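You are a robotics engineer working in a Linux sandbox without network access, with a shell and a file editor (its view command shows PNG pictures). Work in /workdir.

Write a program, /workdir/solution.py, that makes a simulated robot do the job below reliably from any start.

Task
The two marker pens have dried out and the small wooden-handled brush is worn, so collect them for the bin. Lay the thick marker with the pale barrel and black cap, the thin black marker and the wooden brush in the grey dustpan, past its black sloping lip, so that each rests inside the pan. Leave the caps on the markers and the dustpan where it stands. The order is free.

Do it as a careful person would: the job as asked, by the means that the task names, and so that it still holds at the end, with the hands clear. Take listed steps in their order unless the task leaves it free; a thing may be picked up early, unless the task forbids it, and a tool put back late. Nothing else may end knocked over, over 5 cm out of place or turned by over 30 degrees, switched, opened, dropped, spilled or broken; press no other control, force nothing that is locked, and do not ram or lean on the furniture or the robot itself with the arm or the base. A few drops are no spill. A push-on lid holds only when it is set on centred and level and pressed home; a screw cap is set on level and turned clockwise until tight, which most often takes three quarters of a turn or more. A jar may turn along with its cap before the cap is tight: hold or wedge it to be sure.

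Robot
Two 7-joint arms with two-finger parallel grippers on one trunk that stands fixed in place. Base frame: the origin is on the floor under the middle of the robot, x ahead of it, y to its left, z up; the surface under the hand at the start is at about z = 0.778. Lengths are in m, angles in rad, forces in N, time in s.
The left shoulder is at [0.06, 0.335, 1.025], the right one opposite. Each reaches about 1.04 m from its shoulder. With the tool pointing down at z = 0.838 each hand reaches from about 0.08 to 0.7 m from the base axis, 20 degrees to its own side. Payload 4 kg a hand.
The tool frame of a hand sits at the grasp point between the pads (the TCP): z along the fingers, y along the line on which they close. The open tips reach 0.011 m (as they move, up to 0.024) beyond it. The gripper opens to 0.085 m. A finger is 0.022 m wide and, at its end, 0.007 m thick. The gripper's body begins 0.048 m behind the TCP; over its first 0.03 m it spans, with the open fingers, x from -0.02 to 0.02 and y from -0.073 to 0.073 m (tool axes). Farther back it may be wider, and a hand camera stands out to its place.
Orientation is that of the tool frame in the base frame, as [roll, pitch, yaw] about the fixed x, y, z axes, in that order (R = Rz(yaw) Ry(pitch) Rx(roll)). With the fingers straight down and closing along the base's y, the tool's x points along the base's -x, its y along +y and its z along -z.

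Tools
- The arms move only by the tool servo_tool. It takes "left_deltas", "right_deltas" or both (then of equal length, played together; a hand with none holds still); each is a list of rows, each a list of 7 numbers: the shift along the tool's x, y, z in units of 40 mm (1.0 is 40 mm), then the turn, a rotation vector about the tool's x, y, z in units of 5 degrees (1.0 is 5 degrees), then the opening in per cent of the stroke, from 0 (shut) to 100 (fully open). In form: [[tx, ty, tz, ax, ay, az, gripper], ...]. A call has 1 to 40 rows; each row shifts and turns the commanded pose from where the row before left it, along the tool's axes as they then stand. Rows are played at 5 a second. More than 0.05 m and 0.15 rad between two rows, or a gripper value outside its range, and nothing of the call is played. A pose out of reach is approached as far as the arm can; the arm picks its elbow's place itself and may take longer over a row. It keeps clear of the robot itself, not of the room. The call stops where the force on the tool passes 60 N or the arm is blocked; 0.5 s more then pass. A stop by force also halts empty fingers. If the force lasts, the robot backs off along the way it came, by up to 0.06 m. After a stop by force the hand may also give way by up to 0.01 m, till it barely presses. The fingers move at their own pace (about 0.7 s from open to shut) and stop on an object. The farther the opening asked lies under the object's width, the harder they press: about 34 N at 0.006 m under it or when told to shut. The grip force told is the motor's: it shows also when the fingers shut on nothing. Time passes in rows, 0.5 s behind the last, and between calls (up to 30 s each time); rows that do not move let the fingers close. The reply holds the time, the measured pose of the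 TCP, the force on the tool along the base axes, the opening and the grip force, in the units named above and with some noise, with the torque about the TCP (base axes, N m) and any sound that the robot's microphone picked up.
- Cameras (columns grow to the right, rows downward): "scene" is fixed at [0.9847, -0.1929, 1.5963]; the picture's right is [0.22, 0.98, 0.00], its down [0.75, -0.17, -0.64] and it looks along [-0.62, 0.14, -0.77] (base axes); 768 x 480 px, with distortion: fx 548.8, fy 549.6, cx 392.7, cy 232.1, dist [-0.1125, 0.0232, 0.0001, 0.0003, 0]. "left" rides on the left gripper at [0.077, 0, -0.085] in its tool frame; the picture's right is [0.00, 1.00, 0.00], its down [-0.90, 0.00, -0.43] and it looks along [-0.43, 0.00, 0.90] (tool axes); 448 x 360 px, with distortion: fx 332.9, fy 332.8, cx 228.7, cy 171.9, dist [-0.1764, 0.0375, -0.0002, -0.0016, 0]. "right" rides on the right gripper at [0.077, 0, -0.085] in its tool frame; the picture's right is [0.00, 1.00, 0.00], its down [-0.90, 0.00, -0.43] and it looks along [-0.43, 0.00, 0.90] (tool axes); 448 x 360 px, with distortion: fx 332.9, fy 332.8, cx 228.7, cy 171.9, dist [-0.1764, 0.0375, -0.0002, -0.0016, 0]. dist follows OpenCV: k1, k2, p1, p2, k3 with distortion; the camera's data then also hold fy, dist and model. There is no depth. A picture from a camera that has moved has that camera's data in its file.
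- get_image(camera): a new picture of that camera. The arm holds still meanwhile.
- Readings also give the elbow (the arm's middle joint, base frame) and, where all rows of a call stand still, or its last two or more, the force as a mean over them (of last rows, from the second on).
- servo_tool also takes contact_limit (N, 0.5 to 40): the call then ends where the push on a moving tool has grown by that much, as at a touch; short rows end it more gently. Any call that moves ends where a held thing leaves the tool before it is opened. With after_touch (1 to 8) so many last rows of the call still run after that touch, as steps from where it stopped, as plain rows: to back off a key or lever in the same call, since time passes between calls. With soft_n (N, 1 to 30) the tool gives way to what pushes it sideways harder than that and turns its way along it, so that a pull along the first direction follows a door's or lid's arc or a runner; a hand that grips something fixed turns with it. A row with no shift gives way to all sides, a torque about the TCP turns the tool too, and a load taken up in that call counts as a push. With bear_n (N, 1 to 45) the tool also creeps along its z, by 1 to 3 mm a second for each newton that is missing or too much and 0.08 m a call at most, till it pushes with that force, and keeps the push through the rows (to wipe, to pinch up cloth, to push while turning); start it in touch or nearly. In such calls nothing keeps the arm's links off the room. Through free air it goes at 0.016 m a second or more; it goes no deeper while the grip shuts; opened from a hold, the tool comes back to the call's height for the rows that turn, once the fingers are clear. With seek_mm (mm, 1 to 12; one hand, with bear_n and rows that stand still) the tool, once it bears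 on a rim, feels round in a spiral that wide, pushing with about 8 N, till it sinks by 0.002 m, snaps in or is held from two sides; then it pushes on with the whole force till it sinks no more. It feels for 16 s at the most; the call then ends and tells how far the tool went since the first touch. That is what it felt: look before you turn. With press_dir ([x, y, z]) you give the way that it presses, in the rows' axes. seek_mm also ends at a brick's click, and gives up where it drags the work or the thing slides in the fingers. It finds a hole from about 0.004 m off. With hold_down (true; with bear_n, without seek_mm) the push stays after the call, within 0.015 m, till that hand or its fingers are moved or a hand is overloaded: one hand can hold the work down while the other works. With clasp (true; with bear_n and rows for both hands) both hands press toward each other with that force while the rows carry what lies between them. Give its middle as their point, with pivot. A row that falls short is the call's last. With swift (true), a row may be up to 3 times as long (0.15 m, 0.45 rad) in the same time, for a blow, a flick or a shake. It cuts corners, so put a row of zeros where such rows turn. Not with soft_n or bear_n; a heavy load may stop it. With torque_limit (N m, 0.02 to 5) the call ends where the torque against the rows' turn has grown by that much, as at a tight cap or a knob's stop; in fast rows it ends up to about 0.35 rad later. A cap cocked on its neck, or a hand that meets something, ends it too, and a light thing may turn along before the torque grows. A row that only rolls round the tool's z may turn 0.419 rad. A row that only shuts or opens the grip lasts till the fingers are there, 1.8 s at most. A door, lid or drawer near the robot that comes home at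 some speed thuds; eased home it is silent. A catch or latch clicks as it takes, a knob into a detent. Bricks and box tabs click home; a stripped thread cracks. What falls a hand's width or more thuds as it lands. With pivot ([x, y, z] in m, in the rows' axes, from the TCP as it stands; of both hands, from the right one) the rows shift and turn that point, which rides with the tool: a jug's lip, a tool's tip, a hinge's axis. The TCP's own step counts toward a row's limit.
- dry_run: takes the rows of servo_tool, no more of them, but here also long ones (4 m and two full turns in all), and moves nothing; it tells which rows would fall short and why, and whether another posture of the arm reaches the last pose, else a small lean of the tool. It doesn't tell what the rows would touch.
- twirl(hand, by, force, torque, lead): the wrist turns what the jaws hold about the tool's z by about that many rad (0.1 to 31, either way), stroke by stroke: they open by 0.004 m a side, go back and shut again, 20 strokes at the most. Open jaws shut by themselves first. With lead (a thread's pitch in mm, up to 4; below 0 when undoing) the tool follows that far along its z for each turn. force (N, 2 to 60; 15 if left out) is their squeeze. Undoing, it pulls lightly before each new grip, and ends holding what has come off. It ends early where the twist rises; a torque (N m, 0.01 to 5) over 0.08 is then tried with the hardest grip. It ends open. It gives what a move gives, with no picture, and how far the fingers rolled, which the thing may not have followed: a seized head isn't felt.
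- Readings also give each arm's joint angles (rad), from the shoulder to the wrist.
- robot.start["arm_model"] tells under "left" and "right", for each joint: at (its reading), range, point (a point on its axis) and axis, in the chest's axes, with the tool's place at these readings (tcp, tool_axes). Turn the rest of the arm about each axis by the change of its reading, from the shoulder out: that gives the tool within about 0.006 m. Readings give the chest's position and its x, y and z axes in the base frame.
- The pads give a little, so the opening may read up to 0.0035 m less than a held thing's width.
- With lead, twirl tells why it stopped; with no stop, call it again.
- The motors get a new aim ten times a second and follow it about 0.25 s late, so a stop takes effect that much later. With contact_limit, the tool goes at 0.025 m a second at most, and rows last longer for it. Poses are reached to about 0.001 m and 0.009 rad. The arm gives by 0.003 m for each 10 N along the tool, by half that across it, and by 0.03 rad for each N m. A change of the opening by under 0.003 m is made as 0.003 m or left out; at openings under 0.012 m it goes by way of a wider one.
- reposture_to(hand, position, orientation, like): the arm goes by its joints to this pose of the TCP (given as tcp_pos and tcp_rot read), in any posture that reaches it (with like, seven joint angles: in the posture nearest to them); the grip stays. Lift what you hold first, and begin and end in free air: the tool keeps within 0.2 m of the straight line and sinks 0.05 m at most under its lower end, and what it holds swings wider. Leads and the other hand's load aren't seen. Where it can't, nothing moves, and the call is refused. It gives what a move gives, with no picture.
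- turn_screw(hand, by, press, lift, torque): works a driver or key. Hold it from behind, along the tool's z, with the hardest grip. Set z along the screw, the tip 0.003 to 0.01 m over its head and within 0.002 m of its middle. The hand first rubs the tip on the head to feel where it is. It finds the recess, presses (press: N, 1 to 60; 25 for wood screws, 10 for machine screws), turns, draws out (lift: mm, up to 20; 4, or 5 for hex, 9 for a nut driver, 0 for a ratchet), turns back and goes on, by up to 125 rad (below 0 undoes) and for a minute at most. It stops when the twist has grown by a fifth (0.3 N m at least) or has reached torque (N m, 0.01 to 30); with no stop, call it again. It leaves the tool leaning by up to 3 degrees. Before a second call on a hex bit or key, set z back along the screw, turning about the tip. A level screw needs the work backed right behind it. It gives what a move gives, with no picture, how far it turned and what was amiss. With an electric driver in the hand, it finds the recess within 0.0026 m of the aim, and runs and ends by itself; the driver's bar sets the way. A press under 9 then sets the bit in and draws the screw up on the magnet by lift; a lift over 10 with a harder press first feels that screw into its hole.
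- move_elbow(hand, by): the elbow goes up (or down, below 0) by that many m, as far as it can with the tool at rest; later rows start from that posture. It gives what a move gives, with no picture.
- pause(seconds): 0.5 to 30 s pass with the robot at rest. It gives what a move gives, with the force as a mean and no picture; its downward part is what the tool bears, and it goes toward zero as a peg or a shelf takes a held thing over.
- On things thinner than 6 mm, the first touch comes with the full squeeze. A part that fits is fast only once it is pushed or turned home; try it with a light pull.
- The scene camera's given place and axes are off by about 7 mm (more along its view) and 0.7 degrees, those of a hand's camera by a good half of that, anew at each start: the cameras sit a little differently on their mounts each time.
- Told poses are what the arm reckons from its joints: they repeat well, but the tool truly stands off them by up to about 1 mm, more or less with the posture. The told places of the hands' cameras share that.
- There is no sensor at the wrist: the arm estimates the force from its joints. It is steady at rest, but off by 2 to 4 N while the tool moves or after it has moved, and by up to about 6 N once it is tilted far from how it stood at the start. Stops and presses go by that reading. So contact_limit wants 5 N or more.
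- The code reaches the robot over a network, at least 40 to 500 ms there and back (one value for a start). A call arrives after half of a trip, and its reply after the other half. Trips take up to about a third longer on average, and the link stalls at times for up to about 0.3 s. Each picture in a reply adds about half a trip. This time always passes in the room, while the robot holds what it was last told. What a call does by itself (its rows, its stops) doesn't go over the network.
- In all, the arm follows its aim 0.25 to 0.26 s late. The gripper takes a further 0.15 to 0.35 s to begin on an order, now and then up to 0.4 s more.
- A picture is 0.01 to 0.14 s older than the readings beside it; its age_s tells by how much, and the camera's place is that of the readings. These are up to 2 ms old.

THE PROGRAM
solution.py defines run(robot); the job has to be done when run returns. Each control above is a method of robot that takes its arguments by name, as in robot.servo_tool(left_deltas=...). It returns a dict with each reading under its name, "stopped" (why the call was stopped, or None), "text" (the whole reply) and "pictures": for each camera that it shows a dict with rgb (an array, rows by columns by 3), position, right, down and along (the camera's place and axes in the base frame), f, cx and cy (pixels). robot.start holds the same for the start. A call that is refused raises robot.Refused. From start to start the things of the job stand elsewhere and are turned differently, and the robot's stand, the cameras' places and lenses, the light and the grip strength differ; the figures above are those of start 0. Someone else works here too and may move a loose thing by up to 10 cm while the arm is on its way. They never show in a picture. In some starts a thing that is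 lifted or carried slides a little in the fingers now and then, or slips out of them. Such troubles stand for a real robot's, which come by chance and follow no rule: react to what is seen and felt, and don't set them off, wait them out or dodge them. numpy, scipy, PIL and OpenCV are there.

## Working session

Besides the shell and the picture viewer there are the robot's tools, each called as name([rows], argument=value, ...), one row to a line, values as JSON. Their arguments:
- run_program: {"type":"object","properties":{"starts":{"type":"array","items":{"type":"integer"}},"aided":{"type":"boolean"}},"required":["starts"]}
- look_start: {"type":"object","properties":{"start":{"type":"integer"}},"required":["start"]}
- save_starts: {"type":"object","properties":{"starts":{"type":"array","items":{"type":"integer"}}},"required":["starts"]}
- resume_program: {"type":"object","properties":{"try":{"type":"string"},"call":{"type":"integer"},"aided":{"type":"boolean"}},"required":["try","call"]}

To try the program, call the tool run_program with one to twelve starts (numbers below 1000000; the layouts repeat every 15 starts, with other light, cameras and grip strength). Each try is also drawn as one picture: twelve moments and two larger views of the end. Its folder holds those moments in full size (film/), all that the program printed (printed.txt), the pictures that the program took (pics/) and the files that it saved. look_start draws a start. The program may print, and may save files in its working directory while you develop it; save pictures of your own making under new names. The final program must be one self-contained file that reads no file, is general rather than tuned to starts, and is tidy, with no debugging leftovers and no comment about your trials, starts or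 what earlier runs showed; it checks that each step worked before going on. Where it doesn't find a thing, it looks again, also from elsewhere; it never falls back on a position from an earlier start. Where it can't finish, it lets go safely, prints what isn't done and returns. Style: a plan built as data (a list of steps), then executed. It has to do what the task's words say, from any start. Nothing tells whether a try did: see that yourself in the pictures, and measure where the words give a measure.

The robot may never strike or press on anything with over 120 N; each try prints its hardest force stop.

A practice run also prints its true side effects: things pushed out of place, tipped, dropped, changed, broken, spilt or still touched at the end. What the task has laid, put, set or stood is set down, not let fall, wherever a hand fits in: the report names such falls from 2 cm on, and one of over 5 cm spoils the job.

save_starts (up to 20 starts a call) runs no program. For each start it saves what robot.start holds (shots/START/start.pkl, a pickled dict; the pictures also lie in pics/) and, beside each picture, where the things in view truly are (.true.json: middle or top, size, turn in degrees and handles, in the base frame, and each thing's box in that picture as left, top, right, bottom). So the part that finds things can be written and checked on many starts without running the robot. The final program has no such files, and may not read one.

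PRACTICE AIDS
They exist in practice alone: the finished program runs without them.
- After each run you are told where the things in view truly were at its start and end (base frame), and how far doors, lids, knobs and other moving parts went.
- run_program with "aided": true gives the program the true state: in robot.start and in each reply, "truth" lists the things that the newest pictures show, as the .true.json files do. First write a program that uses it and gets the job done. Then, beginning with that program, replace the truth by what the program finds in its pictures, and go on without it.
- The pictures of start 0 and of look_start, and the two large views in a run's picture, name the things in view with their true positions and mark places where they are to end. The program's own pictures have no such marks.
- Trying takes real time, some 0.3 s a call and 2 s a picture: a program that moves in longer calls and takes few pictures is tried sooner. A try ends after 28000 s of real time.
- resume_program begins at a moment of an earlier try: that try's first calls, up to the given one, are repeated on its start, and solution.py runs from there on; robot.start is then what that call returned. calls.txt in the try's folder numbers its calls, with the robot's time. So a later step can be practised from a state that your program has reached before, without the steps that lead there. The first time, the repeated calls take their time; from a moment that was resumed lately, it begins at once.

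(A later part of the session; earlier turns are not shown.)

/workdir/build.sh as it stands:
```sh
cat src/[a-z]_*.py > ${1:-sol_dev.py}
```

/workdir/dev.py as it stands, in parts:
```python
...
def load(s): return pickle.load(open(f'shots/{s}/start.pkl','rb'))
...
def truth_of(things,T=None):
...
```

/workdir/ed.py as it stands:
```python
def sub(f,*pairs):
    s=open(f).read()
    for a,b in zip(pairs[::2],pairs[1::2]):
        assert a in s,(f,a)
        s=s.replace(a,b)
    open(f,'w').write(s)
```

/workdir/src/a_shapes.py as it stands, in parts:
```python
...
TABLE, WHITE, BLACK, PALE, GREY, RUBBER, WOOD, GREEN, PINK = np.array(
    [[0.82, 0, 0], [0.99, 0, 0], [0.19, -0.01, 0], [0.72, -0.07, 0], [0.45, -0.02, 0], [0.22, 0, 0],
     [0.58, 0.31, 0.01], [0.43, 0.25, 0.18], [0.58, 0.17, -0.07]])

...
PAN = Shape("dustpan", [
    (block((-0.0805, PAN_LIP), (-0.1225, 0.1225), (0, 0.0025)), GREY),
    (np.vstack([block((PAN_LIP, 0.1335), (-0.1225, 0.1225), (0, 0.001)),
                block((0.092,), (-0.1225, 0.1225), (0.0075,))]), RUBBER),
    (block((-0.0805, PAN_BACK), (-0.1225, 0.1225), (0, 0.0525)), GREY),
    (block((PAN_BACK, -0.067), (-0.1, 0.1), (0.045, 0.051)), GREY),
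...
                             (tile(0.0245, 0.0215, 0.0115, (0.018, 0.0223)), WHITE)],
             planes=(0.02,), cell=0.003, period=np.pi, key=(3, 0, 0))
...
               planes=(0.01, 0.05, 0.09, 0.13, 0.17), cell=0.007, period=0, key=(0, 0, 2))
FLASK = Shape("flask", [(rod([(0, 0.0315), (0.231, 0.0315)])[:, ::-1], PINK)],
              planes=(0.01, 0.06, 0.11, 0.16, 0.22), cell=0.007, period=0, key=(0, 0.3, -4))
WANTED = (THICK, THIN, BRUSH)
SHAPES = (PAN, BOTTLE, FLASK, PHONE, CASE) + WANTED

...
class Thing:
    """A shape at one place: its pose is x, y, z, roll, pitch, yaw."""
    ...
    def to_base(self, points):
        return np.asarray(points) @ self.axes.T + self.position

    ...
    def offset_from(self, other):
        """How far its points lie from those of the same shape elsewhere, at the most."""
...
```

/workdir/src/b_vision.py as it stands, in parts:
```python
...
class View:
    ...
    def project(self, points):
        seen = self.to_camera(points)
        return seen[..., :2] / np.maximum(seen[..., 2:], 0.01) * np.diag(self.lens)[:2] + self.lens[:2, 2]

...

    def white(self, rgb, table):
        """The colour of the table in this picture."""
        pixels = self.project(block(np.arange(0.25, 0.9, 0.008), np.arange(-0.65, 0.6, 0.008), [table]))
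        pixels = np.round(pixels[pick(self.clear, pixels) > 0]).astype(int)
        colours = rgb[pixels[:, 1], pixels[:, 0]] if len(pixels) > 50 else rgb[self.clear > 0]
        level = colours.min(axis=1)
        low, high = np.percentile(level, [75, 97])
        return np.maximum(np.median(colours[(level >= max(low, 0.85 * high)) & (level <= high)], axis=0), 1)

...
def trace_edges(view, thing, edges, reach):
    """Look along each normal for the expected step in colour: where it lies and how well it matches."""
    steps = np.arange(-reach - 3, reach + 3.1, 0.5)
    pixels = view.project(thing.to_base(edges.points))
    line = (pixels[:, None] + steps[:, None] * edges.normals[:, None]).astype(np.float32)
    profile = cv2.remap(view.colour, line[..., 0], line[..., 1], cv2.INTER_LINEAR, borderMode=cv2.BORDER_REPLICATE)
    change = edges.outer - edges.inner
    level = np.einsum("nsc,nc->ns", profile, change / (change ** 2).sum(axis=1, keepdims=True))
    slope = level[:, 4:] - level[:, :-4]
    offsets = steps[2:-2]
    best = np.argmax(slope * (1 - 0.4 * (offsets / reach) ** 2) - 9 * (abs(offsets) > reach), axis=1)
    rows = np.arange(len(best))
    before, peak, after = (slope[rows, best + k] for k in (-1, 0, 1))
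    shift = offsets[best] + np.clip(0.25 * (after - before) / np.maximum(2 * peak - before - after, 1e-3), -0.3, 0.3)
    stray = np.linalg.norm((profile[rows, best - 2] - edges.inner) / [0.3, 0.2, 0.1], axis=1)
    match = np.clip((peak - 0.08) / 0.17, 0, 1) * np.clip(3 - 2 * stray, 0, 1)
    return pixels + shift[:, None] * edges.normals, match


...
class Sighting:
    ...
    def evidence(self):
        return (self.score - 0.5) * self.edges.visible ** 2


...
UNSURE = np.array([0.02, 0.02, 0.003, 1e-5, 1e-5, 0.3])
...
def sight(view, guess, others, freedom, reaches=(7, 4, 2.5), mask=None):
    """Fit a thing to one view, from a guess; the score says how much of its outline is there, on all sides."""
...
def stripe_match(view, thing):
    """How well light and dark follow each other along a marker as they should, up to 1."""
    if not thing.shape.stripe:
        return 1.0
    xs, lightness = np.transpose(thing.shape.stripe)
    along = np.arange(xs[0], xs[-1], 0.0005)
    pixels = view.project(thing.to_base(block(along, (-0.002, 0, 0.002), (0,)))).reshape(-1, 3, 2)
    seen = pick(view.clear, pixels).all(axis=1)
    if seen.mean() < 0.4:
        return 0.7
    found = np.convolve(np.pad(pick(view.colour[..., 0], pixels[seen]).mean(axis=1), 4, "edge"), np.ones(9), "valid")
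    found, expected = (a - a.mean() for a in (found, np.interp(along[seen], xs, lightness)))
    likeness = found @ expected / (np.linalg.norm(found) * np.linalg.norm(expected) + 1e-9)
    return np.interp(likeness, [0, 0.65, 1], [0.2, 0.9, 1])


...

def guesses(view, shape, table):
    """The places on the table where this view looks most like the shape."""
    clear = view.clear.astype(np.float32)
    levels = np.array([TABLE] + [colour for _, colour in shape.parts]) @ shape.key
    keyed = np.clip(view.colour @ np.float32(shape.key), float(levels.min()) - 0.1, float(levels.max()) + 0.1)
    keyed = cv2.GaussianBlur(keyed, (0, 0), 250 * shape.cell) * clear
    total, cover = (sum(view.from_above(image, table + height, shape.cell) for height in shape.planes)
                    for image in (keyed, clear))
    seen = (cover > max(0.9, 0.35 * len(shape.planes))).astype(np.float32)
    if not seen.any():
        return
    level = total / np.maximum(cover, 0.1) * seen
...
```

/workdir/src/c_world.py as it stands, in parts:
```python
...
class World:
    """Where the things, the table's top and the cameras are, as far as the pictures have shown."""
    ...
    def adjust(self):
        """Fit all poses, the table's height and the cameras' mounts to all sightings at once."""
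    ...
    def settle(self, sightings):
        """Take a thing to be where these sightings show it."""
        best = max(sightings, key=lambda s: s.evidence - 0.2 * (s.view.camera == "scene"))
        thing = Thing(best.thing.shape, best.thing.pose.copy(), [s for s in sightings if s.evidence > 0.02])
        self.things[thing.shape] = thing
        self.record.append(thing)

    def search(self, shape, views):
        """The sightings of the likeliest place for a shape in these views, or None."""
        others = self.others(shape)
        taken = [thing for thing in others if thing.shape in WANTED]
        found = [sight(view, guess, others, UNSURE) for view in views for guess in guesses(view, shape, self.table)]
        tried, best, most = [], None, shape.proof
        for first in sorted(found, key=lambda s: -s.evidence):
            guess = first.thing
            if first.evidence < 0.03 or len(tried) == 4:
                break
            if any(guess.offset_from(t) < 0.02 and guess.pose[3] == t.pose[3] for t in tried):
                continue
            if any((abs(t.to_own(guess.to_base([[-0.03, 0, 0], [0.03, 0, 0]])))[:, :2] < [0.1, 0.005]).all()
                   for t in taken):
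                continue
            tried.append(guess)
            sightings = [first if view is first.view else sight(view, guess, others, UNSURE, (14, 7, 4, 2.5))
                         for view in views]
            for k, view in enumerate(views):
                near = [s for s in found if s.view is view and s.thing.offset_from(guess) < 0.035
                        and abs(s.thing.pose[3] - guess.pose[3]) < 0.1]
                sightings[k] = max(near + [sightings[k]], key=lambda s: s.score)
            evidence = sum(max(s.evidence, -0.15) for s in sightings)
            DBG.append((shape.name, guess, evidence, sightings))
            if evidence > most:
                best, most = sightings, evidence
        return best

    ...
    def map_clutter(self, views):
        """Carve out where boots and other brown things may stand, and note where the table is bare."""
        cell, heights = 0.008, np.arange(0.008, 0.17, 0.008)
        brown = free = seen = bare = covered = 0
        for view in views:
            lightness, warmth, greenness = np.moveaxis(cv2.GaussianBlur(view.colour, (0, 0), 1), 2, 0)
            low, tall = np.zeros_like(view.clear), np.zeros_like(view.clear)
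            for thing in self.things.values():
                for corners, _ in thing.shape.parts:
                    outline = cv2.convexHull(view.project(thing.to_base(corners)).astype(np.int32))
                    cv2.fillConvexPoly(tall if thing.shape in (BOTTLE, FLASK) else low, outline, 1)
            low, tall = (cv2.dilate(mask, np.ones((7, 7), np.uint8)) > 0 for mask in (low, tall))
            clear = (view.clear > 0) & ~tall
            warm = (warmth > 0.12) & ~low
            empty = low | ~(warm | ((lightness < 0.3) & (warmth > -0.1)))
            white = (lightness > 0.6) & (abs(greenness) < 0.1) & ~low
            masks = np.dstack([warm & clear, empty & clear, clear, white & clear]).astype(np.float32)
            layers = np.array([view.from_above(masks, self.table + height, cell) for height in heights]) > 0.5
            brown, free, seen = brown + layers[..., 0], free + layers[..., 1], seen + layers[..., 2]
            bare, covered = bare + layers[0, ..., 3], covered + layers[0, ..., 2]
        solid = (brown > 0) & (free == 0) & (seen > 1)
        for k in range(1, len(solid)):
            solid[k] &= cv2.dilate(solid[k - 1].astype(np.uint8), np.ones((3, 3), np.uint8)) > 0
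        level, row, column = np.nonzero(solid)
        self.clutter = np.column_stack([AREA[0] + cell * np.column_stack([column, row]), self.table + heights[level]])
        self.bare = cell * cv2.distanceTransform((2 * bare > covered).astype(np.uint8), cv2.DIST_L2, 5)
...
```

View /workdir/v/a.png

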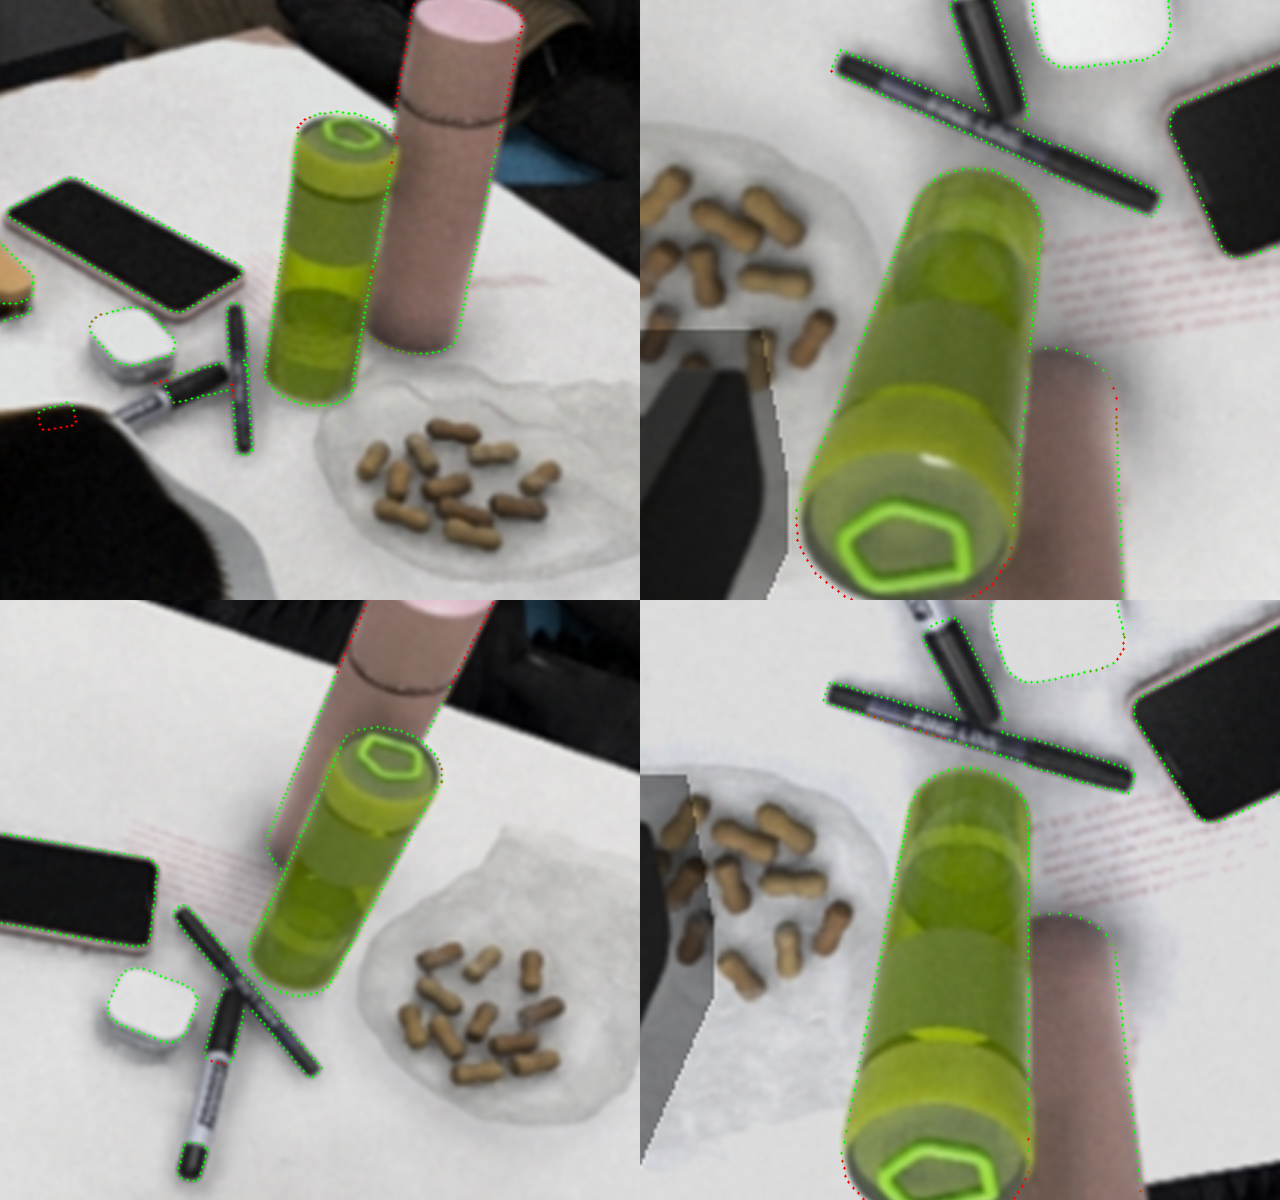

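```bash
cd /workdir; python3 - <<'E'
from ed import sub
sub('src/a_shapes.py','[0.19, -0.01, 0], [0.72, -0.07, 0], [0.45, -0.02, 0]','[0.19, 0, 0], [0.72, -0.02, 0], [0.45, 0, 0]','[0.58, 0.17, -0.07]','[0.54, 0.15, -0.06]')
sub('src/b_vision.py',
"""    level = np.einsum("nsc,nc->ns", profile, change / (change ** 2).sum(axis=1, keepdims=True))""",
"""    weights = change * [1, 8, 30]  # hue is steadier than lightness
    level = np.einsum("nsc,nc->ns", profile, weights / (weights * change).sum(axis=1, keepdims=True))""",
"[0, 0.65, 1], [0.2, 0.9, 1]","[0.2, 0.72, 1], [0.3, 0.9, 1]",
"        return (self.score - 0.5) * self.edges.visible ** 2","        return (self.score - 0.5) * self.edges.visible ** 2 * (0.6 if self.view.camera == \"scene\" else 1)",
"def guesses(view, shape, table):","def guesses(view, shape, table, others):",
"    clear = view.clear.astype(np.float32)\n","    clear = (view.clear & ~view.outline([t for t in others if t.shape in TALL])).astype(np.float32)\n",
"    def white(self","""    def outline(self, things):
        \"\"\"Which pixels these things cover, with a small margin.\"\"\"
        mask = np.zeros_like(self.frame)
        for thing in things:
            for corners, _ in thing.shape.parts:
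                cv2.fillConvexPoly(mask, cv2.convexHull(self.project(thing.to_base(corners)).astype(np.int32)), 1)
        return cv2.dilate(mask, np.ones((7, 7), np.uint8)) > 0

    def white(self""")
sub('src/a_shapes.py',"SHAPES = (PAN, BOTTLE, FLASK, PHONE, CASE) + WANTED","TALL = (BOTTLE, FLASK)\nSHAPES = (PAN, *TALL, PHONE, CASE, *WANTED)")
s=open('src/c_world.py').read(); a=s.index("            low, tall = np.zeros_like"); b=s.index("            warm = (warmth")
s=s[:a]+"""            low = view.outline([thing for thing in self.things.values() if thing.shape not in TALL])
            clear = (view.clear > 0) & ~view.outline([thing for thing in self.things.values() if thing.shape in TALL])
"""+s[b:]
open('src/c_world.py','w').write(s)
sub('src/c_world.py',"found = [sight(view, guess, others, UNSURE) for view in views for guess in guesses(view, shape, self.table)]","""reaches = (7, 4, 2.5) if shape.stripe else (14, 7, 4, 2.5)
        found = [sight(view, guess, others, UNSURE, reaches)
                 for view in views for guess in guesses(view, shape, self.table, others)]""","max(s.evidence, -0.15)","max(s.evidence, -0.08)","s.evidence - 0.2 * (s.view.camera == \"scene\")","s.evidence")
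E
sh build.sh; cat > t5.py <<'E'
from dev import *; import sol_dev as S, time,sys
D=[]
for s in (1,2,3,4,5,6,8,10,14):
    LL=pickle.load(open(f'runs/004_start{s}/log.pkl','rb')); T=truth_of(LL[0][2]['truth'])
    for k,(tag,c,r) in enumerate(LL):
        T=truth_of(r['truth'],dict(T))
        if tag not in('held','overpan'): D.append((f'{s}.{k}',c,r,T))
R={}
for n,c,r,T in D:
    W=S.World(); W.table=T['dustpan'][2]; v=W.view(c,r['pictures'][c],r); W.table_prior=(W.table,.001); W.adjust()
    th=[S.Thing(q,np.r_[T[q.name][:3],0,0,T[q.name][3]]) for q in S.SHAPES]
    for i,t in enumerate(th):
        ref=S.sight(v,t,[o for o in th if o is not t],S.UNSURE,(12,7,4,2.5))
        if ref.edges.visible<.8: continue
        ss=[S.sight(v,g,th[:i],S.UNSURE,(7,4,2.5) if t.shape.stripe else (14,7,4,2.5)) for g in S.guesses(v,t.shape,W.table,th[:i])]
        hit=max([x.score for x in ss if x.thing.offset_from(t)<.03]+[0]); bad=max([x.evidence for x in ss if np.linalg.norm(x.thing.position-t.position)>.03]+[0])
        R.setdefault(t.shape.name,[]).append((n,ref.score,hit,bad))
for k,v in R.items():
    a=np.array([x[1:] for x in v]); print(k,len(v),'ref',np.percentile(a[:,0],[5,50]).round(2),'bad ev',np.percentile(a[:,2],[90,100]).round(2),'missed',[x[0] for x in v if x[2]<x[1]-.15])
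E
python3 t5.py | sed 's/np.float64//g'
```

```text
dustpan 33 ref [0.75 0.87] bad ev [0.03 0.05] missed []
bottle 27 ref [0.7  0.84] bad ev [0.03 0.05] missed []
phone 44 ref [1. 1.] bad ev [0.04 0.08] missed []
earbud case 45 ref [0.91 1.  ] bad ev [0.13 0.2 ] missed []
thick marker 74 ref [0.7  0.85] bad ev [0.25 0.28] missed ['2.0', '2.5']
thin marker 41 ref [0.89 0.95] bad ev [0.13 0.16] missed ['1.0', '1.5', '3.0', '3.5', '8.0', '8.5']
brush 80 ref [0.94 0.99] bad ev [0.07 0.17] missed []
flask 10 ref [0.65 0.72] bad ev [0.02 0.02] missed []
```

```bash
cd /workdir && ls -la . src runs && cat build.sh && cat src/a_shapes.py
```

```text
.:
total 15748
drwxr-xr-x  8 agent agent     4096 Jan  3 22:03 .
drwxr-xr-x 22 root  root      4096 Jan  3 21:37 ..
-rw-r--r--  1 agent agent       38 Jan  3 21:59 build.sh
-rw-r--r--  1 agent agent     1917 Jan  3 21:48 cal.py
-rw-r--r--  1 agent agent 15988307 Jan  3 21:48 cal9.pkl
-rw-r--r--  1 agent agent     2859 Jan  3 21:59 dev.py
-rw-r--r--  1 agent agent      162 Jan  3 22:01 ed.py
-rw-r--r--  1 agent agent     4496 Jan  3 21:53 exp4.py
-rw-r--r--  1 agent agent     1519 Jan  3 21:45 exp_head.py
-rw-r--r--  1 agent agent      595 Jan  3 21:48 m1.py
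-rw-r--r--  1 agent agent      379 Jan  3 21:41 mont.py
drwxr-xr-x  2 agent agent     4096 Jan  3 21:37 pics
drwxr-xr-x 15 agent agent     4096 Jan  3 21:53 runs
drwxr-xr-x 22 agent agent     4096 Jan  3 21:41 shots
-rw-r--r--  1 agent agent    34289 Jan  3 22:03 sol_dev.py
-rw-r--r--  1 agent agent     1781 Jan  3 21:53 solution.py
drwxr-xr-x  2 agent agent     4096 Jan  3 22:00 src
drwxr-xr-x  3 agent agent     4096 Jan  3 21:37 start0
-rw-r--r--  1 agent agent     1209 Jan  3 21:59 t1.py
-rw-r--r--  1 agent agent     2805 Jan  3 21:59 t2.py
-rw-r--r--  1 agent agent     2428 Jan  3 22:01 t2b.py
-rw-r--r--  1 agent agent     1392 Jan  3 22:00 t3.py
-rw-r--r--  1 agent agent      795 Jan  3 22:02 t4.py
-rw-r--r--  1 agent agent     1262 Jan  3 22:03 t5.py
drwxr-xr-x  2 agent agent     4096 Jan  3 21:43 v

runs:
total 60
drwxr-xr-x 15 agent agent 4096 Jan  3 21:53 .
drwxr-xr-x  8 agent agent 4096 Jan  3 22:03 ..
drwxr-xr-x  4 agent agent 4096 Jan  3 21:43 002_start9
drwxr-xr-x  4 agent agent 4096 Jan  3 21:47 003_start9
drwxr-xr-x  4 agent agent 4096 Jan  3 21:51 004_start1
drwxr-xr-x  4 agent agent 4096 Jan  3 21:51 004_start10
drwxr-xr-x  4 agent agent 4096 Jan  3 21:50 004_start13
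drwxr-xr-x  4 agent agent 4096 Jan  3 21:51 004_start14
drwxr-xr-x  4 agent agent 4096 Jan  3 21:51 004_start2
drwxr-xr-x  4 agent agent 4096 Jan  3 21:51 004_start3
drwxr-xr-x  4 agent agent 4096 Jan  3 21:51 004_start4
drwxr-xr-x  4 agent agent 4096 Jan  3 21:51 004_start5
drwxr-xr-x  4 agent agent 4096 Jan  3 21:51 004_start6
drwxr-xr-x  4 agent agent 4096 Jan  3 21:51 004_start8
drwxr-xr-x  3 agent agent 4096 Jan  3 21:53 005_start13

src:
total 48
drwxr-xr-x 2 agent agent  4096 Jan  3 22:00 .
drwxr-xr-x 8 agent agent  4096 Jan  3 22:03 ..
-rw-r--r-- 1 agent agent  9729 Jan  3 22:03 a_shapes.py
-rw-r--r-- 1 agent agent 15902 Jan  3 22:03 b_vision.py
-rw-r--r-- 1 agent agent  8658 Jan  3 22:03 c_world.py
cat src/[a-z]_*.py > ${1:-sol_dev.py}
"""Lay the thick marker, the thin marker and the wooden brush in the dustpan.

The things are found by fitting simple solid models to the edges in the pictures; the same fit
corrects the cameras' mounts and gives the table's height. Grips, places and ways are chosen for
their clearance from everything seen. PLAN, at the end of the file, lists the steps.
"""
import itertools
from dataclasses import dataclass, field, replace
from functools import cached_property, lru_cache

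import cv2
import numpy as np
from scipy.spatial import ConvexHull, cKDTree
from scipy.spatial.transform import Rotation

UP = np.array([0.0, 0.0, 1.0])


def wrap(angle):
    return (angle + np.pi) % (2 * np.pi) - np.pi


def heading(yaw):
    return np.array([np.cos(yaw), np.sin(yaw), 0.0])


def rotation(roll, pitch, yaw):
    (cr, cp, cy), (sr, sp, sy) = np.cos([roll, pitch, yaw]), np.sin([roll, pitch, yaw])
    return np.array([[cy * cp, cy * sp * sr - sy * cr, cy * sp * cr + sy * sr],
                     [sy * cp, sy * sp * sr + cy * cr, sy * sp * cr - cy * sr],
                     [-sp, cp * sr, cp * cr]])


# ---------------------------------------------------------------- what the things look like

# Colours are kept as lightness, warmth and greenness, relative to the white of the table.
OPPONENT = np.array([[1 / 3, 1 / 3, 1 / 3], [1, 0, -1], [-0.5, 1, -0.5]], np.float32)
TABLE, WHITE, BLACK, PALE, GREY, RUBBER, WOOD, GREEN, PINK = np.array(
    [[0.82, 0, 0], [0.99, 0, 0], [0.19, 0, 0], [0.72, -0.02, 0], [0.45, 0, 0], [0.22, 0, 0],
     [0.58, 0.31, 0.01], [0.43, 0.25, 0.18], [0.54, 0.15, -0.06]])


def block(xs, ys, zs):
    return np.array(list(itertools.product(xs, ys, zs)))


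def slab(outline, zs):
    """A prism whose outline is given as (x, half width) pairs."""
    return np.array([(x, side * y, z) for x, y in outline for side in (-1, 1) for z in zs])


def rod(stations):
    """A round body along x, given as (x, radius) pairs."""
    turns = np.linspace(0, 2 * np.pi, 16, endpoint=False)
    return np.array([(x, r * np.cos(a), r * np.sin(a)) for x, r in stations for a in turns])


def tile(half_x, half_y, corner, zs):
    """A prism whose outline is a rectangle with round corners."""
    return slab([(end * (half_x - corner + corner * np.cos(a)), half_y - corner + corner * np.sin(a))
                 for end in (-1, 1) for a in np.linspace(0, np.pi / 2, 4)], zs)


@dataclass(eq=False)
class Shape:
    """A kind of thing: convex parts as (corners, colour), and how it is searched for and held."""
    name: str
    parts: list
    planes: tuple = ()         # heights over the table at which its outline is searched for
    cell: float = 0.0          # the search's grid
    period: float = 2 * np.pi  # the turn after which it looks the same
    key: tuple = (1, 0, 0)     # the mix of colour channels in which it stands out
    proof: float = 0.1         # the evidence that it takes to be found
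    rolls: tuple = (0.0,)      # the ways it can lie
    stripe: tuple = ()         # (x, lightness) along its axis and beyond its ends
    grips: tuple = ()          # places along it for the fingers, the best first

    @cached_property
    def corners(self):
        return np.vstack([corners for corners, _ in self.parts])

    @cached_property
    def skin(self):
        """Points about 4 mm apart all over the surface."""
        points = []
        for corners, _ in self.parts:
            for a, b, c in corners[ConvexHull(corners).simplices]:
                u, v = np.meshgrid(*(np.linspace(0, 1, int(np.linalg.norm(e - a) / 0.003) + 2) for e in (b, c)))
                inside = u + v <= 1.0001
                points.append(a + np.outer(u[inside], b - a) + np.outer(v[inside], c - a))
        points = np.vstack(points)
        return points[np.unique(np.round(points / 0.004), axis=0, return_index=True)[1]]

    def rest_height(self, roll):
        return -(self.corners @ rotation(roll, 0, 0)[2]).min()


# The pan's x runs from the handle to the lip; its origin lies under the middle of its floor.
PAN_BACK, PAN_LIP, PAN_SIDE, PAN_FLOOR = -0.078, 0.089, 0.12, 0.0035
PAN_WALL = [(-0.0805, 0), (-0.0805, 0.0525), (-0.028, 0.0525), (0.126, 0.006), (0.126, 0)]
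PAN = Shape("dustpan", [
    (block((-0.0805, PAN_LIP), (-0.1225, 0.1225), (0, 0.0025)), GREY),
    (np.vstack([block((PAN_LIP, 0.1335), (-0.1225, 0.1225), (0, 0.001)),
                block((0.092,), (-0.1225, 0.1225), (0.0075,))]), RUBBER),
    (block((-0.0805, PAN_BACK), (-0.1225, 0.1225), (0, 0.0525)), GREY),
    (block((PAN_BACK, -0.067), (-0.1, 0.1), (0.045, 0.051)), GREY),
    *[(np.array([(x, side * y, z) for x, z in PAN_WALL for y in (PAN_SIDE, 0.1225)]), GREY) for side in (-1, 1)],
    (rod([(-0.129, 0.004), (-0.12, 0.0105), (-0.05, 0.0125), (0, 0.0115)]) @ rotation(0, 0.118, 0).T
     + [-0.0805, 0, 0.04], GREY)], planes=(0.004,), cell=0.006)
THICK = Shape("thick marker", [
    (rod([(-0.0695, 0.0062), (-0.051, 0.007)]), BLACK),
    (rod([(-0.051, 0.0069), (0.019, 0.0069)]), PALE),
    (rod([(0.019, 0.0083), (0.055, 0.0083), (0.069, 0.007)]), BLACK)],
    planes=(0.008,), cell=0.003, grips=(-0.005, -0.015, -0.025, -0.035, -0.045, 0.035, 0.045),
    stripe=((-0.08, 0.7), (-0.071, 0.7), (-0.068, 0.2), (-0.052, 0.2), (-0.05, 0.7), (-0.039, 0.7),
            (-0.036, 0.5), (0.012, 0.5), (0.017, 0.7), (0.02, 0.2), (0.068, 0.2), (0.071, 0.6), (0.076, 0.6)))
THIN = Shape("thin marker", [
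    (rod([(-0.07, 0.0046), (0.0215, 0.005)]), BLACK),
    (rod([(0.0215, 0.006), (0.058, 0.006), (0.07, 0.005)]), BLACK)],
    planes=(0.006,), cell=0.003, grips=(0.0, -0.012, -0.024, -0.036, -0.048, 0.034, 0.042, 0.05),
    stripe=((-0.08, 0.7), (-0.072, 0.7), (-0.068, 0.2), (-0.036, 0.22), (-0.032, 0.35), (0.006, 0.35),
            (0.01, 0.22), (0.068, 0.2), (0.072, 0.7), (0.08, 0.7)))
BRUSH = Shape("brush", [
    (slab([(-0.08, 0.007), (-0.077, 0.0095), (-0.016, 0.0078)], (0.0045, 0.013)), WOOD),
    (slab([(-0.016, 0.0078), (0.004, 0.0157), (0.068, 0.0157), (0.076, 0.0115), (0.08, 0.004)],
          (0.0045, 0.013)), WOOD),
    (block((0.006, 0.072), (-0.0125, 0.0125), (-0.014, 0.0045)), BLACK)],
    planes=(0.02,), cell=0.004, key=(0, 1, 0), rolls=(0.0, np.pi, np.pi / 2, -np.pi / 2),
    grips=(0.018, 0.03, 0.045, -0.03))
PHONE = Shape("phone", [(tile(0.083, 0.0395, 0.011, (0, 0.0095)), TABLE),
                        (tile(0.08, 0.0372, 0.009, (0.009, 0.0102)), BLACK)], planes=(0.009,), cell=0.005, period=np.pi)
CASE = Shape("earbud case", [(tile(0.026, 0.023, 0.0115, (0, 0.018)), TABLE),
                             (tile(0.0245, 0.0215, 0.0115, (0.018, 0.0223)), WHITE)],
             planes=(0.02,), cell=0.003, period=np.pi, key=(3, 0, 0))
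BOTTLE = Shape("bottle", [(rod([(0, 0.028), (0.179, 0.0287)])[:, ::-1], GREEN)],
               planes=(0.01, 0.05, 0.09, 0.13, 0.17), cell=0.007, period=0, key=(0, 0, 2))
FLASK = Shape("flask", [(rod([(0, 0.0315), (0.231, 0.0315)])[:, ::-1], PINK)],
              planes=(0.01, 0.06, 0.11, 0.16, 0.22), cell=0.007, period=0, key=(0, 0.3, -4))
WANTED = (THICK, THIN, BRUSH)
TALL = (BOTTLE, FLASK)
SHAPES = (PAN, *TALL, PHONE, CASE, *WANTED)


@dataclass(eq=False)
class Thing:
    """A shape at one place: its pose is x, y, z, roll, pitch, yaw."""
    shape: Shape
    pose: np.ndarray
    sightings: list = field(default_factory=list)

    @property
    def position(self):
        return self.pose[:3]

    @property
    def axes(self):
        return rotation(*self.pose[3:])

    def to_base(self, points):
        return np.asarray(points) @ self.axes.T + self.position

    def to_own(self, points):
        return (points - self.position) @ self.axes

    def offset_from(self, other):
        """How far its points lie from those of the same shape elsewhere, at the most."""
        period = self.shape.period
        turn = abs((self.pose[5] - other.pose[5] + period / 2) % period - period / 2) if period else 0
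        if self.shape is CASE:
            turn = 0
        return np.linalg.norm((self.position - other.position)[:2]) + turn * min(self.shape.corners[:, 0].max(), 0.08)


def thing_at(shape, position, axes):
    return Thing(shape, np.r_[position, Rotation.from_matrix(axes).as_euler("xyz")])


# ---------------------------------------------------------------- the shape of a hand

STROKE = 0.085
WRIST_LENGTH, UPPER_ARM, FOREARM = 0.3095, 0.421, 0.3143


def fingertip(gap):
    """How far the fingers reach beyond the TCP; they swing on links as they open."""
    return 0.0242 - 0.0575 + np.sqrt(0.0575 ** 2 - (gap / 2 - 0.005) ** 2)


def hand_boxes(gap):
    """The hand as x, y and z ranges in tool axes, each mirrored in y. The first two are the finger."""
    y, z = gap / 2, fingertip(gap)
    return np.array([
        [(-0.011, 0.011), (y, y + 0.007), (z - 0.0375, z)],
        [(-0.008, 0.008), (y, y + 0.0135), (z - 0.04, z - 0.005)],
        [(-0.014, 0.014), (y, y + 0.031), (z - 0.055, z - 0.039)],
        [(-0.02, 0.02), (0, y / 2 + 0.053), (z - 0.075, z - 0.053)],
        [(-0.02, 0.02), (0, 0.067 + 0.14 * y), (-0.104, z - 0.072)],
        [(-0.055, -0.03), (0, 0.017), (-0.122, -0.085)],
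        [(0.03, 0.098), (0, 0.014), (-0.127, -0.083)],
        [(0.03, 0.073), (0, 0.047), (-0.167, -0.14)]])


def mirrored(boxes):
    return [block(xs, side * ys, zs) for xs, ys, zs in boxes for side in (-1, 1)]


def finger_shapes(gap):
    """The two pads, and the links behind them, as the hand's own camera sees them."""
    pad = tile(0.019, 0.011, 0.005, (gap / 2, gap / 2 + 0.0065))[:, [1, 2, 0]] + [0, 0, fingertip(gap) - 0.019]
    return (Shape("pads", [(pad * [1, side, 1], BLACK) for side in (-1, 1)]),
            Shape("links", [(corners, BLACK) for corners in mirrored(hand_boxes(gap)[1:3])]))
```

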